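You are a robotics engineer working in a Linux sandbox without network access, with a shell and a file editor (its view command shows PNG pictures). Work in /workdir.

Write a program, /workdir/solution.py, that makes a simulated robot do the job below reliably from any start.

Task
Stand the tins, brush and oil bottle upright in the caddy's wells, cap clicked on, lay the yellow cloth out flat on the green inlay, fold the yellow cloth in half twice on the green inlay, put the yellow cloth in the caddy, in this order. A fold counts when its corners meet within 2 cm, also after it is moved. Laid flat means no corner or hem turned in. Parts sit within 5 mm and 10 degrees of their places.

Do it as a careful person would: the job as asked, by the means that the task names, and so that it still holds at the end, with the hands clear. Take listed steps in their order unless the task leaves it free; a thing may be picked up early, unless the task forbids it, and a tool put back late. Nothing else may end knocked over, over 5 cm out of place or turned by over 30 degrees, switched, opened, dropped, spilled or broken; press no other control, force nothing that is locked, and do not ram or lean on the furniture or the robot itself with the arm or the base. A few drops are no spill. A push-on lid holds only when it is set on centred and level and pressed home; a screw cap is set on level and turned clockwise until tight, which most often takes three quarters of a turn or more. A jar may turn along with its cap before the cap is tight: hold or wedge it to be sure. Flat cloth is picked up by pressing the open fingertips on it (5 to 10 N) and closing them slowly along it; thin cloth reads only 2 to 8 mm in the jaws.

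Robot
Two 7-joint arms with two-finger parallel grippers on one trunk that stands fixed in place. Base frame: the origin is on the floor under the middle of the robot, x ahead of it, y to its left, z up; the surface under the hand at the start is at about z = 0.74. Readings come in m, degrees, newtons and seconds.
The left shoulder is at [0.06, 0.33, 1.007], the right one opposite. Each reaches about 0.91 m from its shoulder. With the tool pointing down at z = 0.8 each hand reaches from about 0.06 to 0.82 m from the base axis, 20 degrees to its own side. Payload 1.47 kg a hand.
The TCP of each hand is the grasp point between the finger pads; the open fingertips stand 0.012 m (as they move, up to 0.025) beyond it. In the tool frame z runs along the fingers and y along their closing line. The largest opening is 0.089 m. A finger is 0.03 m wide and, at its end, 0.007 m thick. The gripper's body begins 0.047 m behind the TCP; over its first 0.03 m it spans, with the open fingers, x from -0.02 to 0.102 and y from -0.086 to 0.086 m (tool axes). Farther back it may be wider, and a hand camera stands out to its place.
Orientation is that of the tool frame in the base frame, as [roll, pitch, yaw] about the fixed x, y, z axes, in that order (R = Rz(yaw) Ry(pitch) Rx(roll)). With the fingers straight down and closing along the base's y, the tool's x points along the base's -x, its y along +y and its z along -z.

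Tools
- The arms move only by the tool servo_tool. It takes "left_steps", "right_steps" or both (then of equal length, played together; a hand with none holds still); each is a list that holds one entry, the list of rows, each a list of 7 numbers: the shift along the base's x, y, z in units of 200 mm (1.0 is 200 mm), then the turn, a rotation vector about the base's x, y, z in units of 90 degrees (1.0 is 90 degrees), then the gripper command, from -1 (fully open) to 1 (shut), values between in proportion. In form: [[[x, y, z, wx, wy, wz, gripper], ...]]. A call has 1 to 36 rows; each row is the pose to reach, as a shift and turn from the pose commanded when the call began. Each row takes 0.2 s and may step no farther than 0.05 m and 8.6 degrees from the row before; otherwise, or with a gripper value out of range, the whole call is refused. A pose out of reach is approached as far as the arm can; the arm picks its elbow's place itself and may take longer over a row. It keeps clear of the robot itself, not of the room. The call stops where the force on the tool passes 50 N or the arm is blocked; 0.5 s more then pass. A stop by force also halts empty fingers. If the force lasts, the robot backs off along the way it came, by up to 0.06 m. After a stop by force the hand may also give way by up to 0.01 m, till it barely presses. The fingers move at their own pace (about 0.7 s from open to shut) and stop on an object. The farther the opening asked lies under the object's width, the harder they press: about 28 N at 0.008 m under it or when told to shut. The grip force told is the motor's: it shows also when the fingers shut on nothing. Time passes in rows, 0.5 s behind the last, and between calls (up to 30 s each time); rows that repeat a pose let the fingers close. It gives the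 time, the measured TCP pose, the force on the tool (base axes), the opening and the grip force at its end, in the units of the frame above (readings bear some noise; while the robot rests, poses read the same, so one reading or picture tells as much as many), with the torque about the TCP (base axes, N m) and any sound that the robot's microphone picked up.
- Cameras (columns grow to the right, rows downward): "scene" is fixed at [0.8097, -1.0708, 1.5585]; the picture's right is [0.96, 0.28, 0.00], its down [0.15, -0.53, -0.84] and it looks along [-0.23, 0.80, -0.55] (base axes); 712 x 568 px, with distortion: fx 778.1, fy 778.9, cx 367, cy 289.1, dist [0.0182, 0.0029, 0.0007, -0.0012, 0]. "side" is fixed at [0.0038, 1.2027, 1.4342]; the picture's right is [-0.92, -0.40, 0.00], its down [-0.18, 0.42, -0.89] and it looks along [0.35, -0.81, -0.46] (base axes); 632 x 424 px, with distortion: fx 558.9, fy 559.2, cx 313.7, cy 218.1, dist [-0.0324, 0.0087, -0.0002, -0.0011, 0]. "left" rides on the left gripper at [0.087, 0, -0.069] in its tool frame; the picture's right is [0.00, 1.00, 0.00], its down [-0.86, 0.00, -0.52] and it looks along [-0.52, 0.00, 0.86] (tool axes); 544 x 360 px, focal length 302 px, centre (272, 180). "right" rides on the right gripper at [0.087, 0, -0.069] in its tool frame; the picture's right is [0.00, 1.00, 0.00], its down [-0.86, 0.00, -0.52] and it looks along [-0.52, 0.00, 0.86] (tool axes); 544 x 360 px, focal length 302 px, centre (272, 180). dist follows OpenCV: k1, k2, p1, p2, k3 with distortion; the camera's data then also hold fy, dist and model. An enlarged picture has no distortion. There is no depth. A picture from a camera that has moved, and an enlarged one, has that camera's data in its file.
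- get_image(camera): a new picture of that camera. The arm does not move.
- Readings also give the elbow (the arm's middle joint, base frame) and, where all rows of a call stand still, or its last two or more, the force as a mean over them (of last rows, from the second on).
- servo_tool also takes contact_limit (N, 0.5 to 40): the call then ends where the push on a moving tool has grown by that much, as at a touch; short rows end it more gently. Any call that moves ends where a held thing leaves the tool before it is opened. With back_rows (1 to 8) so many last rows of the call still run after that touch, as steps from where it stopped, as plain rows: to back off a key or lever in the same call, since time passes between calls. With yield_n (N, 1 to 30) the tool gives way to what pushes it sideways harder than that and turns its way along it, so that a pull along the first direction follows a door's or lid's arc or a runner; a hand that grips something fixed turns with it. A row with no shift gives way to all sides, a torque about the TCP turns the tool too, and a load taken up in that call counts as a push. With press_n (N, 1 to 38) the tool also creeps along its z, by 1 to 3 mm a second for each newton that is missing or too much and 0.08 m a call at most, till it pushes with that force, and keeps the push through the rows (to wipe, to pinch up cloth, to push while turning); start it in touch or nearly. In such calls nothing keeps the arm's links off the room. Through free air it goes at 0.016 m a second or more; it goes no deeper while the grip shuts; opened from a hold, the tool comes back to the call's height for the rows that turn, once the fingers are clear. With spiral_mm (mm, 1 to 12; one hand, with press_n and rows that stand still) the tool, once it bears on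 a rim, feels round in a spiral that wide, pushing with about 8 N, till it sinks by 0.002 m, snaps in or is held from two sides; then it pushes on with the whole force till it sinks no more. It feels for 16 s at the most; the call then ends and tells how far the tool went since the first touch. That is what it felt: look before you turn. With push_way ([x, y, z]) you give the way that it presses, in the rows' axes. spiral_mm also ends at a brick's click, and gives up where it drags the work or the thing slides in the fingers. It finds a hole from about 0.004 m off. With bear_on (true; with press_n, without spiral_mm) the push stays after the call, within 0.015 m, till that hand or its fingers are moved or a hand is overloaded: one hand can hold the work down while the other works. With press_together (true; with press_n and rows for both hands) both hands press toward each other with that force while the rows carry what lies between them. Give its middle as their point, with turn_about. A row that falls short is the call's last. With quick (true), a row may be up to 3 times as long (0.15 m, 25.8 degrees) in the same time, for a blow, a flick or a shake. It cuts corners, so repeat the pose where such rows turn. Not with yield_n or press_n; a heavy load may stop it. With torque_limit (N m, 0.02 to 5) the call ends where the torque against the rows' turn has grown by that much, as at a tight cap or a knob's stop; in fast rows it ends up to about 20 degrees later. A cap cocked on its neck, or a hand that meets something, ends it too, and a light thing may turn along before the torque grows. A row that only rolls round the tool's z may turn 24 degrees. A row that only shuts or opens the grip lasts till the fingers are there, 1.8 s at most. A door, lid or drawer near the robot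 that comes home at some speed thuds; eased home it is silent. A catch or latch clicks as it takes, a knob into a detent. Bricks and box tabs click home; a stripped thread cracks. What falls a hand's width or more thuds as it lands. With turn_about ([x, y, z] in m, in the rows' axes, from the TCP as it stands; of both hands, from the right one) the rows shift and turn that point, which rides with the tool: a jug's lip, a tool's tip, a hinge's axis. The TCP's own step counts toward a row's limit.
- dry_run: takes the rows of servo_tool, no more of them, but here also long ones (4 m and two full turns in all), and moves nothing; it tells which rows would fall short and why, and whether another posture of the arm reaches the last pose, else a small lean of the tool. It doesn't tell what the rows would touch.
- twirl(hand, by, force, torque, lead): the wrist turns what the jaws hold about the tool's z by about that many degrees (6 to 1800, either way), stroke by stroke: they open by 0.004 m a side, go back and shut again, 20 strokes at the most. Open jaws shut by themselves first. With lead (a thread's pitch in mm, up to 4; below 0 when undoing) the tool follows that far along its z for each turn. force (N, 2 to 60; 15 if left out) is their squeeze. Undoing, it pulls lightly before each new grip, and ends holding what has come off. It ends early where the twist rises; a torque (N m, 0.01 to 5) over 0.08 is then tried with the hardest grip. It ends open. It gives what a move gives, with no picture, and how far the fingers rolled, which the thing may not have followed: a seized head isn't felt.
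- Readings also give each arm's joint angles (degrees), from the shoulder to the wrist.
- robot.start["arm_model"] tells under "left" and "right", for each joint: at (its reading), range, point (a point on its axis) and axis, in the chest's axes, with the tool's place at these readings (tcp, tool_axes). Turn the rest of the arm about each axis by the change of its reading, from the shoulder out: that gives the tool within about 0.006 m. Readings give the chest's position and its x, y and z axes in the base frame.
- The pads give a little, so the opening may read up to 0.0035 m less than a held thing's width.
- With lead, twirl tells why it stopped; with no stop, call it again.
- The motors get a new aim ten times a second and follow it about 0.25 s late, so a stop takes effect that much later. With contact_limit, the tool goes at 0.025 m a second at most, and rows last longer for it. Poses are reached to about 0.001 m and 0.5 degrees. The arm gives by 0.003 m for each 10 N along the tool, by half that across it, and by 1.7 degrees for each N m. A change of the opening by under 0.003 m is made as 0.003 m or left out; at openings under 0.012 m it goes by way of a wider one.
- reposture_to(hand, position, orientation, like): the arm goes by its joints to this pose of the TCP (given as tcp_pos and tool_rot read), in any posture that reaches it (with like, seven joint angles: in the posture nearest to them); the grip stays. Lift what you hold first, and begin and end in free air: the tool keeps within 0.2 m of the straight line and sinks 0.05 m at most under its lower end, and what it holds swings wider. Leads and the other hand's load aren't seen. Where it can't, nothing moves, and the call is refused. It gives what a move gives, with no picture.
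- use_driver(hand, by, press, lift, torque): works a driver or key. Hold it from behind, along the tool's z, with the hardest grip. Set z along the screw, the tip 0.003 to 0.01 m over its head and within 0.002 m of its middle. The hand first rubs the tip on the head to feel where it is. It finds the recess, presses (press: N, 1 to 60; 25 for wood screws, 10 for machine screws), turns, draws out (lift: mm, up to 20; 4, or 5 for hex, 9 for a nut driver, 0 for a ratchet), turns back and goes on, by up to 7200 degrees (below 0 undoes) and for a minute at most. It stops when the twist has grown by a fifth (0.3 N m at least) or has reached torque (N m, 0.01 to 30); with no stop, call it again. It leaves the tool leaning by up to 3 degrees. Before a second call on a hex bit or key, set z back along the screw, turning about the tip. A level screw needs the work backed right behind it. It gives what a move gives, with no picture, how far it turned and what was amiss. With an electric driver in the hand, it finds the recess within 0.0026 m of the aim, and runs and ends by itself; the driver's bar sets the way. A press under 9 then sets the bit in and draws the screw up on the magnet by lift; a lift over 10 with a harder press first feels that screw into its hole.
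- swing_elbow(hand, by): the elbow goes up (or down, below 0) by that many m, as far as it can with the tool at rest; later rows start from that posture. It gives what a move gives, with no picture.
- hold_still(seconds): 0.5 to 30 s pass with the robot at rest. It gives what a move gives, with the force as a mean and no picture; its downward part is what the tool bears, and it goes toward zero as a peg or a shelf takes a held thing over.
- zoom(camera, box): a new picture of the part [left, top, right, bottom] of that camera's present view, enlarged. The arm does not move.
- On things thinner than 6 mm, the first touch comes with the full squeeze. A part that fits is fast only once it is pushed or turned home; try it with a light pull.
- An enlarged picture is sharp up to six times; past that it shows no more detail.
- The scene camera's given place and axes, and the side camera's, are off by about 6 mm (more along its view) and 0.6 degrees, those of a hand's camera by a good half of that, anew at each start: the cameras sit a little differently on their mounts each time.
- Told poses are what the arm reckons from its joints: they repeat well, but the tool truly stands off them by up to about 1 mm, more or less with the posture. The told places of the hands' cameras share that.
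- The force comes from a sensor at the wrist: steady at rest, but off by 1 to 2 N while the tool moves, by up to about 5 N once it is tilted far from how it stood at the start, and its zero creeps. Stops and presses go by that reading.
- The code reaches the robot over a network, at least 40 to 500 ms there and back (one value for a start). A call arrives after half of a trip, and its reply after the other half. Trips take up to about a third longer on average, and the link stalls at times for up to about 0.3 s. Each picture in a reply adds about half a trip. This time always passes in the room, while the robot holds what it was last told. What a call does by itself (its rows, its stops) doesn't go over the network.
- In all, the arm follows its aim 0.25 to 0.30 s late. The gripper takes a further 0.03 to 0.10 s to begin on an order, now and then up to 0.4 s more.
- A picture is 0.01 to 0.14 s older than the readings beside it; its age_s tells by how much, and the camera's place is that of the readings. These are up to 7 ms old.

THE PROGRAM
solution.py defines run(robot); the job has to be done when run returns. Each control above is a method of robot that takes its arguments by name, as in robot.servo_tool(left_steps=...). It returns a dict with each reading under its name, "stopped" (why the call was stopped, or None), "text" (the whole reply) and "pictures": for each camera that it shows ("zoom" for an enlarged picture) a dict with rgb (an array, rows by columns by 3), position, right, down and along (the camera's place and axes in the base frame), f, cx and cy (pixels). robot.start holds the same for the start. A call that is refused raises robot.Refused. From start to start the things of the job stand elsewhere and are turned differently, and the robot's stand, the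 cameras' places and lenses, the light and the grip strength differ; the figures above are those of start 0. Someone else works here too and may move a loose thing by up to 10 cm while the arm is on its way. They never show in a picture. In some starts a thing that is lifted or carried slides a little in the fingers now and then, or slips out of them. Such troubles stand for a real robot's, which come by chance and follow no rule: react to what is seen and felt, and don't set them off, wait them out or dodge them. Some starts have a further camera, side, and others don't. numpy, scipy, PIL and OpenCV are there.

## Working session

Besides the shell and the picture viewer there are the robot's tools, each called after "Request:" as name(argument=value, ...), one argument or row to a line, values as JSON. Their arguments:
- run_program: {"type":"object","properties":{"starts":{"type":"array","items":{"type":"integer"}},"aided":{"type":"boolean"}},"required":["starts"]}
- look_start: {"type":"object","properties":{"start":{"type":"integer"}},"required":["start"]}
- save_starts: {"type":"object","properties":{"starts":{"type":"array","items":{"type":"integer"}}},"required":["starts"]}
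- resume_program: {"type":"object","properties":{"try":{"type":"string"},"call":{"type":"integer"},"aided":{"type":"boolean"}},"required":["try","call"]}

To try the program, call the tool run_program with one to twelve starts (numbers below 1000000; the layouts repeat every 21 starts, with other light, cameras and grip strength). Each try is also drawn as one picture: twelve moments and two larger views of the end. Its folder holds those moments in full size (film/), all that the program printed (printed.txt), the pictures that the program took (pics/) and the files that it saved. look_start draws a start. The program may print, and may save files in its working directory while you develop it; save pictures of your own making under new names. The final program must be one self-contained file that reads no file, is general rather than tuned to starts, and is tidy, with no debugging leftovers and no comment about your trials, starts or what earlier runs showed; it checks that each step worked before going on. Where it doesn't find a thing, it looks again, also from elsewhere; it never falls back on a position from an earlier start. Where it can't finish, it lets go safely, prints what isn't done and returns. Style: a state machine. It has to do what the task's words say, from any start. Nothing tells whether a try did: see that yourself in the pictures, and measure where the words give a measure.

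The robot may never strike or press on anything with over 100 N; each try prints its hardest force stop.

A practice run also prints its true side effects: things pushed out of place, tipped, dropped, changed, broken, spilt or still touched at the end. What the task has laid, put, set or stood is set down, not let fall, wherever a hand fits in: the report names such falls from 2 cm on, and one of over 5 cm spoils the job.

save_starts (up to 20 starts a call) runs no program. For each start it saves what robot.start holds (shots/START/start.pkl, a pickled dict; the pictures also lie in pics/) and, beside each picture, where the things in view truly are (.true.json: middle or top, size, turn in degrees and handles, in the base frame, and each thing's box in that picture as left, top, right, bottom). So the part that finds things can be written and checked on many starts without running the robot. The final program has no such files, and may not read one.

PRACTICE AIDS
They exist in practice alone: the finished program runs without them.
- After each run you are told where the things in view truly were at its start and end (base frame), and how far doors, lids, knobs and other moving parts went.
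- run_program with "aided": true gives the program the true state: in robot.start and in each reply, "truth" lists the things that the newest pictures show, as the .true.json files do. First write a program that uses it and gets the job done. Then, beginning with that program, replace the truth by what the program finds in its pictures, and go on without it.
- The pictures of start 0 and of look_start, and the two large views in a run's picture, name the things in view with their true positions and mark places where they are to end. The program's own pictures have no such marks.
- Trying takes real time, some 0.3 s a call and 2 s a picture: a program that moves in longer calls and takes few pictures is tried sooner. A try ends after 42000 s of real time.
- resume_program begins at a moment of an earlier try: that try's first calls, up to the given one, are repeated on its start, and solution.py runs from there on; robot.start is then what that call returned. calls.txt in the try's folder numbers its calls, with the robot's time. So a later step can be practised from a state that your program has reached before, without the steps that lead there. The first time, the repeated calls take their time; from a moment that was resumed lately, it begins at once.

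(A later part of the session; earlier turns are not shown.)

```bash
cd /workdir; cat src/70_cloth.py src/75_pincher.py
```

```text
# ----------------------------------------------------------------------------
# Seeing the inlay and the cloth
# ----------------------------------------------------------------------------

LONG, SHORT = 0.412, 0.297
FARTHEST = 0.858
Corner = collections.namedtuple("Corner", "tip sides sharp")


def farthest(hand, y):
    """The greatest x at which a hand can work on the table, along the line y."""
    return SHOULDER[hand][0] + np.sqrt(FARTHEST ** 2 - (y - SHOULDER[hand][1]) ** 2)


def cloth_coloured(rgb):
    r, g, b, _ = shares(rgb)
    return (r - b > 0.22) & (r > g) & (r - g < 0.25)


class Inlay:
    """The green inlay: its corner nearest to the robot's right, and the lane on it that is free of other things."""

    def __init__(self, near, right, left, others):
        self.near, self.right, self.left, self.others = near, right, left, others

    @classmethod
    def find(cls, view, table):
        plan = Plan((0.15, -0.5), (1.1, 0.7), 0.002)
        points = plan.points(table)
        seen = view.sees(points)
        green, yellow = (view.sample(view.colours[name], points) > 0.5 for name in ("green", "yellow"))
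        found = pieces(opened(closed(green, 3), 4), 15000)
        if not found:
            return None
        edges = []
        for mask, valid in ((found[0], seen & ~yellow), (found[0].T, (seen & ~yellow).T)):
            first, lines = mask.argmax(0), np.arange(mask.shape[1])
            bordered = (first > 5) & valid[first - 5, lines]
            if bordered.sum() < 40:
                return None
            edges.append(np.percentile(first[bordered], 15) - 1.5)
        near, right = plan.place(edges)
        ahead, aside = points[..., 0] - near, points[..., 1] - right
        lane = (ahead > 0.01) & (ahead < 0.5) & (aside > SHORT) & (aside < 0.6)
        others = points[opened(lane & seen & ~found[0] & ~closed(yellow, 3), 6)]
        return cls(near, right, others[:, 1].min(initial=right + 0.6), others[::150] + 0.02 * UP)

    def middle(self, span):
        """The y along which a cloth of this width is laid: well onto the inlay, as far as the right arm reaches."""
        handy = np.sqrt((FARTHEST - 0.015) ** 2 - (self.near + LONG - SHOULDER["right"][0]) ** 2) + SHOULDER["right"][1]
        return min(np.clip(handy, self.right + 0.02, self.right + 0.05) + span / 2, (self.right + self.left) / 2)

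    def overhang(self, points):
        """How far points lie beyond the lane's near, right and left border."""
        return np.array([self.near - points[:, 0].min(), self.right - points[:, 1].min(), points[:, 1].max() - self.left])

    def clearance(self, centres, radii):
        return gap_between((centres, radii), (self.others, np.full(len(self.others), 0.02))) if len(self.others) else 1.0


class Sheet:
    """The cloth as it is seen from above: its outline on the table, and the corners of that outline."""

    def __init__(self, plan, picture, mask, whole):
        self.plan, self.picture, self.mask, self.whole = plan, picture, mask, whole
        self.area = mask.sum() * plan.cell ** 2
        self.middle = plan.place(np.argwhere(mask).mean(0))
        border = ndimage.gaussian_filter1d(plan.place(outline(mask)), 1.5, axis=0, mode="wrap")
        run = np.concatenate([[0], np.cumsum(np.linalg.norm(np.roll(border, -1, 0) - border, axis=1))])
        marks = np.arange(0, run[-1], 0.001)
        self.border = np.stack([np.interp(marks, run[:-1], c, period=run[-1]) for c in border.T], 1)

    @classmethod
    def find(cls, views, plan, level):
        """The largest yellow patch; each picture fills in what those before it do not show."""
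        picture, seen = np.zeros((*plan.shape, 3), np.uint8), np.zeros(plan.shape, bool)
        for view in views:
            laid, valid = plan.lay(view, level)
            picture[valid & ~seen] = np.clip(laid * (view.grey.mean() / view.grey), 0, 255)[valid & ~seen]
            seen |= valid
        found = pieces(opened(cloth_coloured(picture) & seen, 1), 0.006 / plan.cell ** 2)
        if not found:
            return None
        mask = ndimage.binary_fill_holes(found[0])
        return cls(plan, picture, mask, not (mask & ~ndimage.binary_erosion(seen, iterations=5)).any())

    def corners(self):
        """The outline's outward bends; `sharp` (0 to 1) tells how much each is like one of the cloth's own."""
        border, found = self.border, []
        back, on = np.roll(border, 18, 0) - border, np.roll(border, -18, 0) - border
        cosine = (back * on).sum(1) / np.linalg.norm(back, axis=1) / np.linalg.norm(on, axis=1)
        outer = self.plan.value(self.mask, border + (back + on) / 3) > 0.5
        peaks = (cosine == ndimage.maximum_filter1d(cosine, 25, mode="wrap")) & (cosine > -0.88) & outer
        for k in np.flatnonzero(peaks):
            runs = [border[(k + s * np.arange(5, 27)) % len(border)] for s in (-1, 1)]
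            sides = np.array([unit(run[11:].mean(0) - run[:11].mean(0)) for run in runs])
            normals = np.array([across(side) for side in sides])
            feet = np.array([run.mean(0) for run in runs])
            tip = np.linalg.lstsq(normals, (normals * feet).sum(1), rcond=None)[0]
            angle = np.degrees(np.arccos(np.clip(sides[0] @ sides[1], -1, 1)))
            blunt = np.linalg.norm(border - tip, axis=1).min()
            sharp = ramp(angle, 120, 100) * ramp(angle, 20, 70) * ramp(blunt, 0.009, 0.004)
            found.append(self.squared(Corner(tip if blunt < 0.004 else border[k], sides, float(sharp))))
        return found

    def squared(self, corner):
        """A corner of the nearly open cloth that is only rounded off, taken as if it were whole."""
        k = np.argmin(np.linalg.norm(self.quad - corner.tip, axis=1))
        if corner.sharp < 0.8 and self.nearly_open and norm(self.quad[k] - corner.tip) < 0.019:
            return Corner(self.quad[k], np.array([unit(self.quad[(k + s) % 4] - self.quad[k]) for s in (-1, 1)]), 0.8)
        return corner

    def box(self):
        """The corners of the smallest rectangle round the outline: near right, near left, far left, far right."""
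        points = cv2.boxPoints(cv2.minAreaRect((1000 * self.border).astype(np.float32))) / 1000
        return np.array(sorted(points, key=lambda p: (225 + 45 - azimuth(p - points.mean(0))) % 360), float)

    def quad(self):
        """Like the box, but with each side laid along the outline."""
        sides = []
        for a, b in zip(self.box, np.roll(self.box, -1, 0)):
            share = (self.border - a) @ (b - a) / norm(b - a) ** 2
            depth = np.abs((self.border - a) @ across(unit(b - a)))
            points = self.border[(np.abs(share - 0.5) < 0.43) & (depth < 0.045)]
            if len(points) < 500 * norm(b - a):
                return self.box
            fit = cv2.fitLine((1000 * points).astype(np.float32), cv2.DIST_HUBER, 1.5, 0.01, 0.001).ravel()
            sides.append((*across(fit[:2]), across(fit[:2]) @ fit[2:] / 1000))
        return np.array([np.linalg.solve(pair[:, :2], pair[:, 2]) for pair in np.stack([np.roll(sides, 1, 0), sides], 1)])

    def point(self, ahead, aside):
        """A point by its shares of the way from the near side to the far one, and from the right to the left."""
        return np.array([(1 - ahead) * (1 - aside), (1 - ahead) * aside, ahead * aside, ahead * (1 - aside)]) @ self.quad

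    def length(self, aside=0.5):
        return norm(self.point(1, aside) - self.point(0, aside))

    def width(self, ahead=0.5):
        return norm(self.point(ahead, 1) - self.point(ahead, 0))

    def off_outline(self, xy):
        return float(np.linalg.norm(self.border - xy, axis=1).min())

    @property
    def nearly_open(self):
        return self.area > max(0.76 * LONG * SHORT, 0.93 * self.length() * self.width())

    def shortfalls(self):
        """How much is missing of the whole cloth's length and width, and at its corners beyond a mere curl."""
        return ([LONG - self.length(aside) for aside in (0.2, 0.8)] + [SHORT - self.width(ahead) for ahead in (0.3, 0.7)]
                + [self.off_outline(corner) - 0.005 for corner in self.quad])

    @property
    def flat(self):
        return self.area > 0.97 * LONG * SHORT and max(self.shortfalls()) < 0.0105

    @property
    def skew(self):
        """How far the far side stands to the left of the near one."""
        return (self.point(1, 0.5) - self.point(0, 0.5)) @ unit(self.point(0.5, 1) - self.point(0.5, 0))

    @property
    def doubled(self):
        """Whether it lies folded in even layers, which a pinch at its border would take together."""
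        size = sorted((self.length(), self.width()))
        halves = np.array([(LONG / 2, SHORT), (SHORT / 2, LONG), (SHORT / 2, LONG / 2)])
        return self.area > 0.88 * np.prod(size) and np.abs(halves - size).max(1).min() < 0.025

    @property
    def spine(self):
        """The middle of the twice folded cloth's long side that lies ahead or to the right, and the way from it inward."""
        ends = [(0.5, 0), (0.5, 1)] if self.length() > self.width() else [(1, 0.5), (0, 0.5)]
        return self.point(*ends[0]), unit(self.point(*ends[1]) - self.point(*ends[0]))

    def misfit(self, folds):
        """How far apart the corners are after one or two folds, by how much larger than due the cloth looks."""
        lengths, widths = ([side(share) for share in (0.1, 0.9)] for side in (self.length, self.width))
        if folds == 2 and lengths < widths:
            lengths, widths = widths, lengths
        length, width = LONG / 2 + 0.003, SHORT if folds == 1 else SHORT / 2 + 0.003
        along, aside = np.abs(np.subtract(lengths, length)).max(), np.abs(np.subtract(widths, width)).max()
        return np.hypot(2 * along, folds * aside) + (self.area < 0.93 * length * width)


# ----------------------------------------------------------------------------
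# Looking at the cloth, pinching it and letting it go
# ----------------------------------------------------------------------------

# Where the cloth is pinched, the azimuth along which the jaws had best close, and from how wide.
Pinch = collections.namedtuple("Pinch", "point way opening")
DOWN = [0, 0, -1]


def pinching(pinch, level, face, lean):
    """The pose whose fingertips rest on both sides of the pinch's point."""
    q = pose((0, 0, 0), face, lean, pinch.opening)
    heel = -PAD * np.clip(lean / 8, -1, 1)
    q[:3] = at(pinch.point, level) - axes(q) @ [heel, 0, tip_length(pinch.opening)]
    q[:2] -= 0.008 * np.clip(lean / 15, -1, 1) * heading(face)
    return q


def resting(hand, q, level, by=(0.0, 0.0), opening=0.0):
    """The pose with its tips shifted, and its lowest point at a level."""
    q = moved(by_tip(hand, at(tip_of(q)[:2] + by, level + 0.003), q[3], q[4:6]), opening=opening)
    return moved(q, UP * (level - lowest(q)))


class Hold:
    """The poses in which both hands have the cloth, to be carried about as one."""

    def __init__(self, poses, table):
        self.poses, self.table = poses, table
        left, right = (tip_of(poses[h])[:2] for h in HANDS)
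        self.middle, self.span, self.line = (left + right) / 2, norm(left - right), 90 + wrap(azimuth(left - right) - 90)

    def at(self, xy, height, line=90.0, back=0.0):
        """The poses with their middle over xy, the left hand at the azimuth `line` from the right one,
        and the fingers leaned back toward the cloth that they draw."""
        turn = line - self.line
        spin, half = turning(np.radians(turn) * UP)[:2, :2], heading(line) * self.span / 2
        return {h: by_tip(h, at(xy + SIDE[h] * half, self.table + height), q[3] + turn, spin @ q[4:6] + back * heading(line + 90))
                for h, q in self.poses.items()}

    def straighten(self, xy, height):
        """Takes as much lean out of the hands as they can do without, side by side over xy."""
        leaning = self.poses
        for share in np.linspace(0, 1, 5):
            self.poses = {h: pose(q, q[3], share * q[4:6], q[6]) for h, q in leaning.items()}
            if arms_gap(*self.at(xy, height).values()) > 0.03:
                break

    def lifting(self, xy, height):
        """The stations that lift the cloth and turn it on the way to xy, till the hands stand abreast."""
        first = min(height, 0.15)
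        return [self.at(self.middle + share * (xy - self.middle), first + share * (height - first),
                        self.line + share * (90 - self.line)) for share in np.linspace(0, 1, 6)]


class Pincher:
    def __init__(self, scout):
        self.scout, self.arms, self.eyes, self.room = scout, scout.arms, scout.eyes, scout.room
        self.inlay = None

    def overview(self, xy):
        view = self.scout.view_of("left", at(xy, self.room.table), 0.48, (0, -8, -16, -24), (0,))
        if view is None:
            raise Trouble("the left hand cannot look at the inlay")
        return view

    def find_inlay(self):
        for x, y in ((-0.09, 0.3), (-0.15, 0.2), (0.0, 0.35)):
            self.inlay = Inlay.find(self.overview(self.room.caddy.top[:2] + (x, y)), self.room.table)
            if self.inlay:
                caddy = self.room.caddy
                self.inlay.right = max(self.inlay.right, *(caddy.point(*caddy.HALF * (s, 1))[1] + 0.005 for s in (-1, 1)))
                log('   inlay', self.inlay.near, self.inlay.right, self.inlay.left, len(self.inlay.others), self.room.caddy.top, self.room.caddy.yaw, self.eyes.correction['left'].tolist())  #DBG
                return
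        raise Trouble("the inlay was not found")

    def look(self):
        """The cloth as it lies now, from as many places as it takes to see all of it."""
        inlay, level = self.inlay, self.room.table + 0.002
        plan = Plan((inlay.near - 0.1, inlay.right - 0.3), (inlay.near + 0.62, inlay.right + 0.6), 0.001)
        spots = np.array([(0.17, 0.18), (0.05, 0.18), (0.3, 0.18), (0.2, -0.02), (0.2, 0.38)]) + (inlay.near, inlay.right)
        self.scout.travel({"left": viewing(at(spots[0], level), 0.48), "right": Scout.PARKED["right"]})
        views = []
        for spot in spots:
            views.append(self.overview(spot))
            sheet = Sheet.find(views, plan, level)
            if sheet and sheet.whole:
                break
        if sheet is None:
            raise Trouble("the cloth was not found")
        if len(views) == 1:
            low, high = sheet.border.min(0) - 0.015, sheet.border.max(0) + 0.015
            views.insert(0, self.eyes.zoom("left", views[0], np.array([at(low, level), at(high, level)])))
            sheet = Sheet.find(views, plan, level) or sheet
        logsheet(self, sheet, views)  #DBG
        return sheet

    def trails(self):
        """Whether the scene camera shows cloth at the table's edge."""
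        inlay, view = self.inlay, self.eyes.look("scene")
        strip = Plan((inlay.near - 0.05, inlay.right - 0.02), (inlay.near + 0.005, inlay.left + 0.02), 0.004)
        return cloth_coloured(strip.lay(view, self.room.table)[0] * (view.grey.mean() / view.grey)).sum() > 12

    def wrists_clear(self, poses):
        return all(norm(q[4:6]) < 50 and self.room.clearance(*wrist_spheres(h, q)) > 0.01 for h, q in poses.items())

    def stances(self, hand, pinch, turn=0.0, offs=(0,)):
        """Poses for a pinch with their costs, cheapest first; the hand has to be free to turn on by `turn`."""
        found, out, caddy = [], outward(hand, pinch.point), self.room.caddy
        level = caddy.tray()[2] if caddy.over_tray(at(pinch.point, 0)) else self.room.table
        for off, side in itertools.product(offs, (90, -90)):
            face = out + wrap(pinch.way + off + side - out)
            for lean in range(-24, 49, 6):
                q = pinching(pinch, level, face, lean)
                if abs(face - out) < 160 and abs(face + turn - out) < 155 and in_reach(hand, q) and self.wrists_clear({hand: q}):
                    centres, radii = hand_spheres(moved(q, 0.004 * UP))
                    if min(self.room.clearance(centres, radii), self.inlay.clearance(centres, radii)) > 0.0035:
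                        found.append((abs(off) / 25 + abs(lean) / 30 + (lean / 40) ** 2 + abs(face + turn / 2 - out) / 300, q))
        return sorted(found, key=lambda f: f[0])[:30]

    def holds_for(self, pinches, xy, height, offs=(0,)):
        """The handiest holds at two pinches, {hand: pinch}, that can be lifted to over xy: [(cost, hold)]."""
        turn = wrap(90 - azimuth(pinches["left"].point - pinches["right"].point))
        options = [[(cost, q, arm_spheres(h, q)) for cost, q in self.stances(h, pinches[h], turn, offs)] for h in HANDS]
        found = []
        for (a, left, first), (b, right, second) in sorted(itertools.product(*options), key=lambda o: o[0][0] + o[1][0])[:150]:
            hold = Hold({"left": left, "right": right}, self.room.table)
            gap = gap_between(first, second)
            if gap > 0.015 and all(abs(left[3] - h.poses["left"][3]) + abs(right[3] - h.poses["right"][3]) > 40 for _, h in found):
                gap = min([gap] + [arms_gap(*poses.values()) for poses in hold.lifting(xy, height)])
                found += [(a + b + 20 * max(0, 0.04 - gap), hold)] * (gap > 0.01)
            if len(found) == 3:
                break
        return found

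    def approach(self, poses, onward=()):
        """Brings the hands to just over poses, each from its own side, if the arms can go there and onward."""
        over = {h: moved(q, 0.03 * UP) for h, q in poses.items()}
        aside = {h: drawn_in(h, moved(q, (-0.04, 0.1 * SIDE[h], 0.1))) for h, q in over.items()}
        for via in (None, aside):
            way = self.scout.way_to(over, via=via)
            apart = len(poses) == 1 or all(arms_gap(station["left"], station["right"]) > 0.012 for station in way)
            if apart and self.arms.can_follow(by_hand(way + [poses, *onward])):
                self.arms.go(by_hand(way))
                return True
        return False

    def load(self, hand):
        """The force on a hand, and the torque about its fingertips."""
        q, force = self.arms.pose(hand), self.arms.force(hand)
        return np.array([force, self.arms.read(hand, "ft_torque") - np.cross(tip_of(q) - q[:3], force)])

    def press(self, poses, force):
        """Comes down from just over poses and presses on the cloth, rocking each hand until both of its
        fingertips bear alike. Returns the reading that stands for the force."""
        arms = self.arms
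        arms.go({h: [moved(q, 0.013 * UP)] for h, q in poses.items()}, step=0.012)
        idle = {h: self.load(h) for h in poses}
        reading = float(np.clip(force + np.mean([load[0, 2] for load in idle.values()]), 2, 30))
        rock = {h: np.zeros(7) for h in poses}
        arms.move({h: [moved(q, 0.005 * UP)] for h, q in poses.items()})
        for _ in range(7):
            arms.move({h: [arms.pose(h) + rock[h]] * 4 for h in poses}, press_n=reading, push_way=DOWN)
            even = True
            for h, q in poses.items():
                push, torque = self.load(h) - idle[h]
                line, lever = unit(axes(q)[:2, 1]), q[6] / 2 + 0.0035
                uneven = across(torque) @ line / (force * lever)
                rock[h][4:6] = line * np.clip(uneven, -1, 1) * 0.9
                even &= push[2] > 0.6 * force and (abs(uneven) < 0.15 or q[6] == 0)
                log('   press', h, round(push[2], 1), round(uneven, 2), arms.pose(h)[4:6].round(2))  #DBG
            if even:
                break
        return reading

    def holds(self, hand):
        return 0.0007 < self.arms.width(hand) < 0.02 and self.arms.opening[hand] < 0.001

    def nip(self, poses, force, inward=None):
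        """Presses the open fingertips on the cloth and shuts them slowly, and once more where the cloth has
        given way and left them slack. A hand that has a way inward keeps that finger still, and sweeps the
        cloth's edge toward it with the other. Returns the reading that stands for the force."""
        arms = self.arms
        drift = {h: at(inward[h], 0) * q[6] / 2 if inward else np.zeros(3) for h, q in poses.items()}
        reading = self.press(poses, force)
        arms.move({h: [moved(arms.pose(h), share * drift[h], opening=q[6] * (1 - share)) for share in (*np.linspace(0, 1, 9), 1, 1)]
                   for h, q in poses.items()}, press_n=reading, push_way=DOWN)
        for _ in range(3):
            slack = [h for h in poses if arms.read(h, "finger_force") < 16]
            if slack:
                log('   SLACK', [(arms.width(h), float(arms.read(h, "finger_force"))) for h in slack])  #DBG
                arms.move({h: [moved(arms.pose(h), opening=opening) for opening in (0.007, 0.0, 0.0)] for h in slack})
        log('   NIP', force, [arms.width(h) for h in poses])  #DBG
        return reading

    def unpinch(self, poses, reading):
        """Opens the pressing fingertips again, which draws the cloth out flat, and lifts them off it."""
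        arms = self.arms
        arms.move({h: [moved(arms.pose(h), opening=share * q[6]) for share in (0.25, 0.5, 0.75, 1, 1, 1)]
                   for h, q in poses.items()}, press_n=reading, push_way=DOWN)
        arms.move({h: [moved(arms.pose(h), 0.008 * UP)] for h in poses})

    def lift(self, hands, height):
        """Lifts the pinched cloth a little and tells whether all hands hold it."""
        arms = self.arms
        arms.move({h: [arms.pose(h)] * 3 for h in hands}, press_n=3, push_way=DOWN)
        arms.go({h: [moved(arms.pose(h), share * height * UP) for share in (0.4, 1)] for h in hands})
        log('   PINCH', 0.0, [arms.width(h) for h in hands], [arms.pose(h)[3:].round(3).tolist() for h in hands])  #DBG
        return all(self.holds(h) for h in hands)

    def pinch(self, poses, force, inward=None, lift=0.025):
        self.nip(poses, force, inward)
        return self.lift(poses, lift)

    def carry(self, stations, **options):
        self.arms.go(by_hand(stations), **options)
        if not all(self.holds(h) for h in stations[0]):
            raise Trouble("the cloth has slipped out")

    def lowered(self, poses, height):
        return {h: resting(h, q, self.room.table + height) for h, q in poses.items()}

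    def let_go(self, hands, level, stroke=(0.0, 0.0)):
        """Opens the jaws, strokes the pinched bit down with their tips at a level, and lifts them."""
        arms, ways = self.arms, {}
        for h in hands:
            q = arms.pose(h)
            way = [resting(h, q, level, share * np.array(stroke), 0.02) for share in (0.33, 0.67, 1)]
            ways[h] = way + [moved(way[-1], 0.05 * UP)]
        arms.move({h: [moved(arms.pose(h), opening=0.014)] for h in hands})
        arms.move(ways)

    def set_down(self, hands=HANDS):
        """Lowers what the hands hold onto the inlay, where they are, and lets go."""
        self.arms.move(by_hand([self.lowered({h: self.arms.pose(h) for h in hands}, 0.012)]), step=0.02, contact_limit=8)
        self.let_go(hands, min(lowest(self.arms.pose(h)) for h in hands))

    def bring_back(self):
        """Draws cloth that one hand or both still hold over the inlay and sets it down there."""
        arms, inlay = self.arms, self.inlay
        hands = [h for h in HANDS if self.holds(h)]
        if hands:
            if len(hands) == 1:
                self.scout.park(*(h for h in HANDS if h not in hands))
            middle = np.mean([tip_of(arms.pose(h)) for h in hands], axis=0)
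            spot = np.array([inlay.near + 0.28, inlay.middle(SHORT), self.room.table + 0.09])
            lift = UP * max(0, spot[2] - middle[2])
            arms.move({h: [by_tip(h, tip_of(arms.pose(h)) + by, arms.pose(h)[3], arms.pose(h)[4:6]) for by in (lift, spot - middle)]
                       for h in hands}, step=0.03)
            self.set_down(hands)
```

```bash
cd /workdir; cat src/90_job.py; cat dev/debug.py; cat dev/e9.py dev/full.py dev/lab2.py dev/mk.sh
```

```text
# ----------------------------------------------------------------------------
# The job, as a state machine: each state does one step, checks it and names the next state
# ----------------------------------------------------------------------------

class Job:
    SETBACKS, TAKES, ROUNDS = 9, 14, 45
    MISFIT = {1: 0.016, 2: 0.022}

    def __init__(self, robot):
        self.arms, self.room = Arms(robot), Room()
        self.scout = Scout(self.arms, Eyes(self.arms), self.room)
        self.stower, self.folder = Stower(self.scout), Folder(self.scout)
        self.setbacks, self.takes, self.tries = (collections.Counter() for _ in range(3))
        self.part = self.held = self.sheet = None
        self.clicked = self.done = False
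        self.folds = self.rounds = 0
        self.areas = []

    def run(self):
        state = self.get_ready
        while state:
            log('=====', state.__name__, self.part and self.part.name, _N[0])  #DBG
            self.tries[state] += 1
            try:
                state = state()
            except Trouble as trouble:
                state = self.recover(trouble)

    def recover(self, trouble):
        """Empties the hands and takes the job up again by looking, unless this step has failed too often."""
        print(f"Setback: {trouble}")
        log('TROUBLE', trouble)  #DBG
        self.setbacks[self.part] += 1
        try:
            for hand in HANDS:
                self.arms.unlock(hand)
            if self.stower.holds():
                self.stower.put_back()
            elif self.stower.route:
                self.stower.let_go()
            elif self.folder.inlay:
                self.folder.bring_back()
        except Trouble as more:
            print(f"Setback: {more}")
        if self.setbacks[self.part] > self.SETBACKS:
            return self.finish
        if self.setbacks[None] % 3 == 2:
            self.folds = 0
        if self.room.caddy is None:
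            return self.get_ready
        if self.part:
            return self.search_part
        return self.look_at_cloth if self.folder.inlay else self.find_inlay

    def get_ready(self):
        self.scout.travel({"left": Scout.PARKED["left"], "right": viewing((0.5, -0.27, self.room.table), 0.48, 90)})
        self.scout.measure_caddy()
        return self.next_part

    # The tins, the brush, the bottle and its cap

    def next_part(self):
        self.part = next((shape for shape in PARTS if shape not in self.room.stowed), None)
        if self.part is None:
            return self.find_inlay
        return self.locate_part if self.part in self.room.places else self.search_part

    def search_part(self):
        self.stower.survey(self.part)
        return self.locate_part

    def locate_part(self):
        if not self.stower.locate(self.part):
            raise Trouble(f"the {self.part.name} or a thing near it is not where it was seen")
        (centre, axis), goal = self.room.places[self.part], self.room.goal(self.part)
        return self.check_part if norm(centre - goal[0]) < 0.004 and axis[2] > 0.98 else self.take_part

    def take_part(self):
        self.takes[self.part] += 1
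        if self.takes[self.part] > self.TAKES:
            return self.finish
        self.stower.plan(self.part)
        self.held = self.stower.pick(self.part)
        return self.carry_part

    def carry_part(self):
        self.stower.carry(self.part)
        self.held = self.stower.regard_held(self.part, self.held)
        return self.put_part

    def put_part(self):
        goal = self.stower.route.goal
        self.stower.put(self.part, self.held, goal)
        return self.locate_part if self.room.caddy.over_tray(goal[0]) else self.check_part

    def check_part(self):
        if not self.stower.is_home(self.part):
            self.scout.measure_caddy()
            if not self.stower.is_home(self.part, (-25, 20)):
                raise Trouble(f"the {self.part.name} does not stand in its place")
        if self.part is CAP and not self.clicked:
            return self.click_cap
        self.room.stowed.append(self.part)
        return self.next_part

    def click_cap(self):
        self.clicked = self.stower.press_cap()
        if not self.clicked:
            raise Trouble("the cap was not heard to click")
        return self.check_part

    # The cloth

    def find_inlay(self):
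        self.scout.park("right")
        self.scout.calibrate_left()
        self.folder.find_inlay()
        return self.look_at_cloth

    def look_at_cloth(self):
        """Checks the last step on the cloth, and goes back as far as is needed if it did not work."""
        sheet = self.sheet = self.folder.look()
        while self.folds and sheet.misfit(self.folds) > self.MISFIT[self.folds]:
            self.folds -= 1
        if self.rounds > self.ROUNDS:
            return self.finish
        if self.folds == 2 and self.room.caddy.over_tray(at(sheet.middle, 0)):
            return self.check_cloth
        if self.folds == 2:
            return self.stow_cloth if self.tries[self.press_cloth] else self.press_cloth
        return self.fold_cloth_again if self.folds == 1 else self.judge_cloth

    def judge_cloth(self):
        """What the unfolded cloth needs to lie flat and square on the inlay."""
        sheet, overhang = self.sheet, self.folder.inlay.overhang(self.sheet.border)
        laid_out = sheet.area > 0.96 * LONG * SHORT and sheet.length() > sheet.width()
        if not self.tries[self.settle_cloth] and (overhang[0] > 0.018 or laid_out and overhang.max() > 0.002):
            return self.settle_cloth
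        if laid_out and sheet.flat and (self.folder.turned_over or len(self.areas) > 6) and overhang.max() < 0.008:
            return self.square_cloth if abs(sheet.skew) > 0.003 and self.tries[self.square_cloth] < 2 else self.fold_cloth
        return self.spread_cloth

    def spread_cloth(self):
        """Lays the cloth out anew: by two corners, or by one where it lies doubled or gets no more open."""
        self.rounds += 1
        self.tries.clear()
        self.areas.append(self.sheet.area / (LONG * SHORT))
        stuck = len(self.areas) > 3 and np.ptp(self.areas[-3:]) < 0.04 and self.areas[-1] < 0.92
        if stuck or self.sheet.doubled or len(self.areas) > 10:
            self.areas = []
            self.folder.shake_out(self.sheet)
        else:
            self.folder.spread(self.sheet)
        return self.look_at_cloth

    def settle_cloth(self):
        self.folder.settle(self.sheet)
        return self.look_at_cloth

    def square_cloth(self):
        self.folder.square(self.sheet)
        return self.look_at_cloth

    def pinch_force(self, state):
        """A light press, under which the layers stay together; a firmer one each time that it has not held."""
        self.rounds += self.tries[state] > 1
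        return min(3 + 1.5 * self.tries[state], 10)

    def fold_cloth(self):
        self.folds, self.areas = 1, []
        self.folder.fold_first(self.sheet, self.pinch_force(self.fold_cloth) + 1)
        return self.look_at_cloth

    def fold_cloth_again(self):
        self.folds = 2
        self.folder.fold_second(self.sheet, self.pinch_force(self.fold_cloth_again))
        return self.look_at_cloth

    def press_cloth(self):
        self.folder.press_corners(self.sheet)
        return self.look_at_cloth

    def stow_cloth(self):
        self.scout.park("left")
        if not self.scout.caddy_stands(self.folder.view_tray()):
            self.scout.measure_caddy()
            return self.look_at_cloth
        self.folder.stow(self.sheet, self.pinch_force(self.stow_cloth) + 0.5)
        return self.check_cloth

    def check_cloth(self):
        sheet = self.folder.in_tray()
        self.done = sheet is not None and sheet.misfit(2) < self.MISFIT[2]
        self.folds = 0
        return self.finish if self.done else self.look_at_cloth

    def finish(self):
        """Clears the hands and tells what is left undone."""
        with contextlib.suppress(Trouble):
            self.scout.park(*HANDS)
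        undone = [f"the {shape.name} is not in its place" for shape in PARTS if shape not in self.room.stowed]
        undone += ["the cloth is not folded and in the caddy"] * (not self.done)
        print("Not done: " + "; ".join(undone) + "." if undone else "The job is done.")


def run(robot):
    truth0(robot)  #DBG
    Job(robot).run()

# ---- development only
import time as _time, pickle as _pickle
_LOG=open('log.txt','w')
def log(*a):
    print(*a,file=_LOG); _LOG.flush()
_call0=Arms.call
_N=[0]; _T0=_time.time(); TRUTH={}
def _call(self,name,**k):
    t=_time.time()
    try: r=_call0(self,name,**k)
    except Trouble as e:
        log('REFUSED',e); raise
    _N[0]+=1
    s=f'#{_N[0]} {name} t={r.get("time_s")} real{_time.time()-t:.0f}'
    if name=='servo_tool':
        s+=' '+str({a:b for a,b in k.items() if 'steps' not in a} or '')
        for h in HANDS:
            if h+'_steps' in k:
                s+=f' n{len(k[h+"_steps"][0])} {h[0].upper()}{np.round(self.pose(h)[:3],4).tolist()}{np.round(self.pose(h)[3:6]).astype(int).tolist()} F{r[h+"_wrist_force"]} w{r[h+"_width"]} g{r[h+"_finger_force"]}'
        extra=[l for l in r['text'].split('\n') if not l.startswith(('time_s','left_','right_','chest','left joints','right joints'))]
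        if extra: s+=' | '+' '.join(extra)[:200]
    elif name=='dry_run': s+=' '+r['text'][:400]
    else: s+=' '+str(k)
    if r.get('truth'):
        for x in r['truth']:
            TRUTH[x['name']+('T' if 'top' in x else '')]=x
    log(s)
    return r
Arms.call=_call
for _x in []: pass
def truth0(robot):
    for x in robot.start.get('truth',[]): TRUTH[x['name']+('T' if 'top' in x else '')]=x
def logcloth(tag=''):
    if 'yellow cloth' not in TRUTH: return None
    t=TRUTH['yellow cloth']; c=np.array(t['own_corners'])
    log('   CLOTH',tag,t['own_corners'],t['lies_open'],t['top_z'],'sides',np.round(np.linalg.norm(c-np.roll(c,-1,0),axis=1),3))
    return c

NAMES={POLISH:'polish tin',WAX:'wax tin',BOTTLE:'oil bottle',CAP:'black bottle cap',BRUSH:'dusting brush'}
def logtruth(shape,place):
    t=TRUTH.get(NAMES[shape])
    if t: log('      vs truth',np.round((place[0]-t['centre'])*1000,1),'truth',t['centre'],t['yaw'],t['tilt'])
_K=[0]
def keep(tag,*things):
    _pickle.dump((things,TRUTH.get('yellow cloth')),open(f'k{_K[0]:02d}_{tag}.pkl','wb')); log('   kept',_K[0],tag); _K[0]+=1
def bare(v):
    return {k:x for k,x in v.__dict__.items() if k not in ('tones','colours','clear')}
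def logsheet(F,S,views,tag='look'):
    keep(tag,[bare(v) for v in views],(F.inlay.near,F.inlay.right-0.33*(tag=='tray')))
    if S is None: return
    o=np.array([F.inlay.near,F.inlay.right]); t=TRUTH.get('yellow cloth'); s=''
    if t:
        c=np.array(t['own_corners']); d=np.linalg.norm(c[:,None]-c[None],axis=2)
        s=f" | open {t['lies_open']} c {((c-[*o,0.741])*1000).round().astype(int).tolist()} pairs {[round(1000*d[i,j]) for i,j in ((0,3),(1,2),(0,1),(2,3),(0,2),(1,3))]}"
    log(f"   SHEET k{_K[0]-1} area {S.area/LONG/SHORT:.3f} L {[round(1000*S.length(a)) for a in (0.1,0.9)]} W {[round(1000*S.width(a)) for a in (0.1,0.9)]} short {[round(v*1000) for v in S.shortfalls()] if S.nearly_open else ''} over {(F.inlay.overhang(S.border)*1000).round().astype(int).tolist()}"+s)
def logcloth2(F,tag):
    if 'yellow cloth' not in TRUTH: return
    F.arms.call('get_image',camera='scene'); o=np.array([F.inlay.near,F.inlay.right,0.741])
    log('   ',tag,((np.array(TRUTH['yellow cloth']['own_corners'])-o)*1000).round().astype(int).tolist(),'tips',[((tip_of(F.arms.pose(h))-o)*1000).round().astype(int).tolist() for h in HANDS])
import random
def skip_parts(J):
    A=J.arms; J.get_ready(); J.scout.eyes.look('scene')
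    b=TRUTH['dusting brush']; q=pinching(Pinch(np.array(b['centre'][:2]),0,0.035),0.743,b['yaw'],0)
    J.scout.travel({'right':q}); A.move({'right':[moved(q,opening=0)]*3})
    q2=pose([J.room.caddy.top[0]+0.0,J.room.caddy.top[1]-0.165,q[2]+0.001],0,0,0)
    A.go({'right':[moved(q,(0,0,0.13),opening=0),moved(q2,(0,0,0.13)),q2,moved(q2,opening=0.025),moved(q2,(0,0,0.15),opening=0.025)]})
class Lab(Job):
    LIMIT=4500
    def get_ready(self):
        if self.room.caddy is None and not hasattr(self,'x'):
            self.x=1; skip_parts(Job0(self))
        return self.find_inlay
    def look_at_cloth(self):
        if _time.time()-_T0>self.LIMIT: print('time up'); return None
        return Job.look_at_cloth(self)
    def finish(self): self.scout.park(*HANDS)
class Job0:
    def __init__(self,J): self.arms,self.scout,self.room=J.arms,J.scout,J.room; self.get_ready=lambda:Job.get_ready(J)
def run(robot):
    truth0(robot); J=Lab(robot); J.run(); print('done',J.done,'rounds',J.rounds,int(_time.time()-_T0))
class Lab(Job):
    LIMIT=7200
    def look_at_cloth(self):
        if _time.time()-_T0>self.LIMIT: print('time up'); return None
        return Job.look_at_cloth(self)
def run(robot):
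    truth0(robot); J=Lab(robot); J.run(); print('rounds',J.rounds,int(_time.time()-_T0))
import re as _re
def job():
    import fcntl
    with open('/workdir/dev/variant.txt','r+') as f:
        fcntl.flock(f,fcntl.LOCK_EX); done=f.read().split()
        jobs=[eval(l) for l in open('/workdir/dev/jobs.txt').read().strip().split('\n')]
        for k,v in enumerate(jobs):
            if str(k) not in done: f.write(f' {k}'); return v
def nums(s): return [float(x) for x in _re.findall(r'-?\d+\.\d*(?:e[-+]?\d+)?',s)]
def setup(run):
    T=open(f'/workdir/runs/{run}/log.txt').read()
    v=nums(_re.search(r'   inlay (.*)',T).group(1))
    r=nums([l for l in _re.findall(r'   caddy \[[^]]*\][^[]*\[[^]]*\]',T) if not l.endswith('[]')][-1])
    return v[:3],v[3:7],v[7:13],r[5:11]
def fits(v):
    C={int(l.split()[0][1:]):l for l in open(f"/workdir/runs/{v['run']}/log.txt") if l.startswith('#')}
    m=_re.search(r't=([\d.]+)',C[v['call']]); return abs(float(m.group(1))-_START['time_s'])<0.25
def lab2(robot):
    global _START; _START=robot.start
    v=job(); log('JOB',v); inlay,caddy,left,right=setup(v.get('base',v['run']))
    log('   inlay',*inlay,0,caddy[:3],caddy[3],left); log('   caddy',caddy[:3],caddy[3],1.0,right)
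    truth0(robot); J=Job(robot); A=J.arms
    J.room.stowed=list(PARTS); J.room.set_caddy(Caddy(caddy[:3],caddy[3])); J.room.table=caddy[2]-0.026
    J.folder.inlay=Inlay(*inlay,np.zeros((0,3))); J.scout.eyes.correction.update(left=np.array(left),right=np.array(right))
    A.opening={h:0.0 if A.width(h)<0.013 and A.read(h,'finger_force')>3 else A.width(h) for h in HANDS}
    return v,J,A,J.folder
def shot(F,tag,p=None,size=0.17):
    V=F.eyes.look('scene'); p=np.mean([tip_of(F.arms.pose(h)) for h in HANDS],0)-0.04*UP if p is None else p
    Z=F.eyes.zoom('scene',V,p+size*np.vstack([np.eye(3),-np.eye(3)])); cv2.imwrite(f's{_N[0]:03d}_{tag}.png',Z.rgb[...,::-1])
    c=np.array(TRUTH['yellow cloth']['own_corners'])*1000; d=np.linalg.norm(c[:,None]-c[None],axis=2)
    log('   SHOT',tag,(c-c.mean(0)).round().astype(int).tolist(),'max',round(d.max()),'w',[F.arms.width(h) for h in HANDS])
#!/bin/bash
cd /workdir; cat src/*.py dev/debug.py "$@" > solution.py; python3 -c "import ast;ast.parse(open('solution.py').read())"
```

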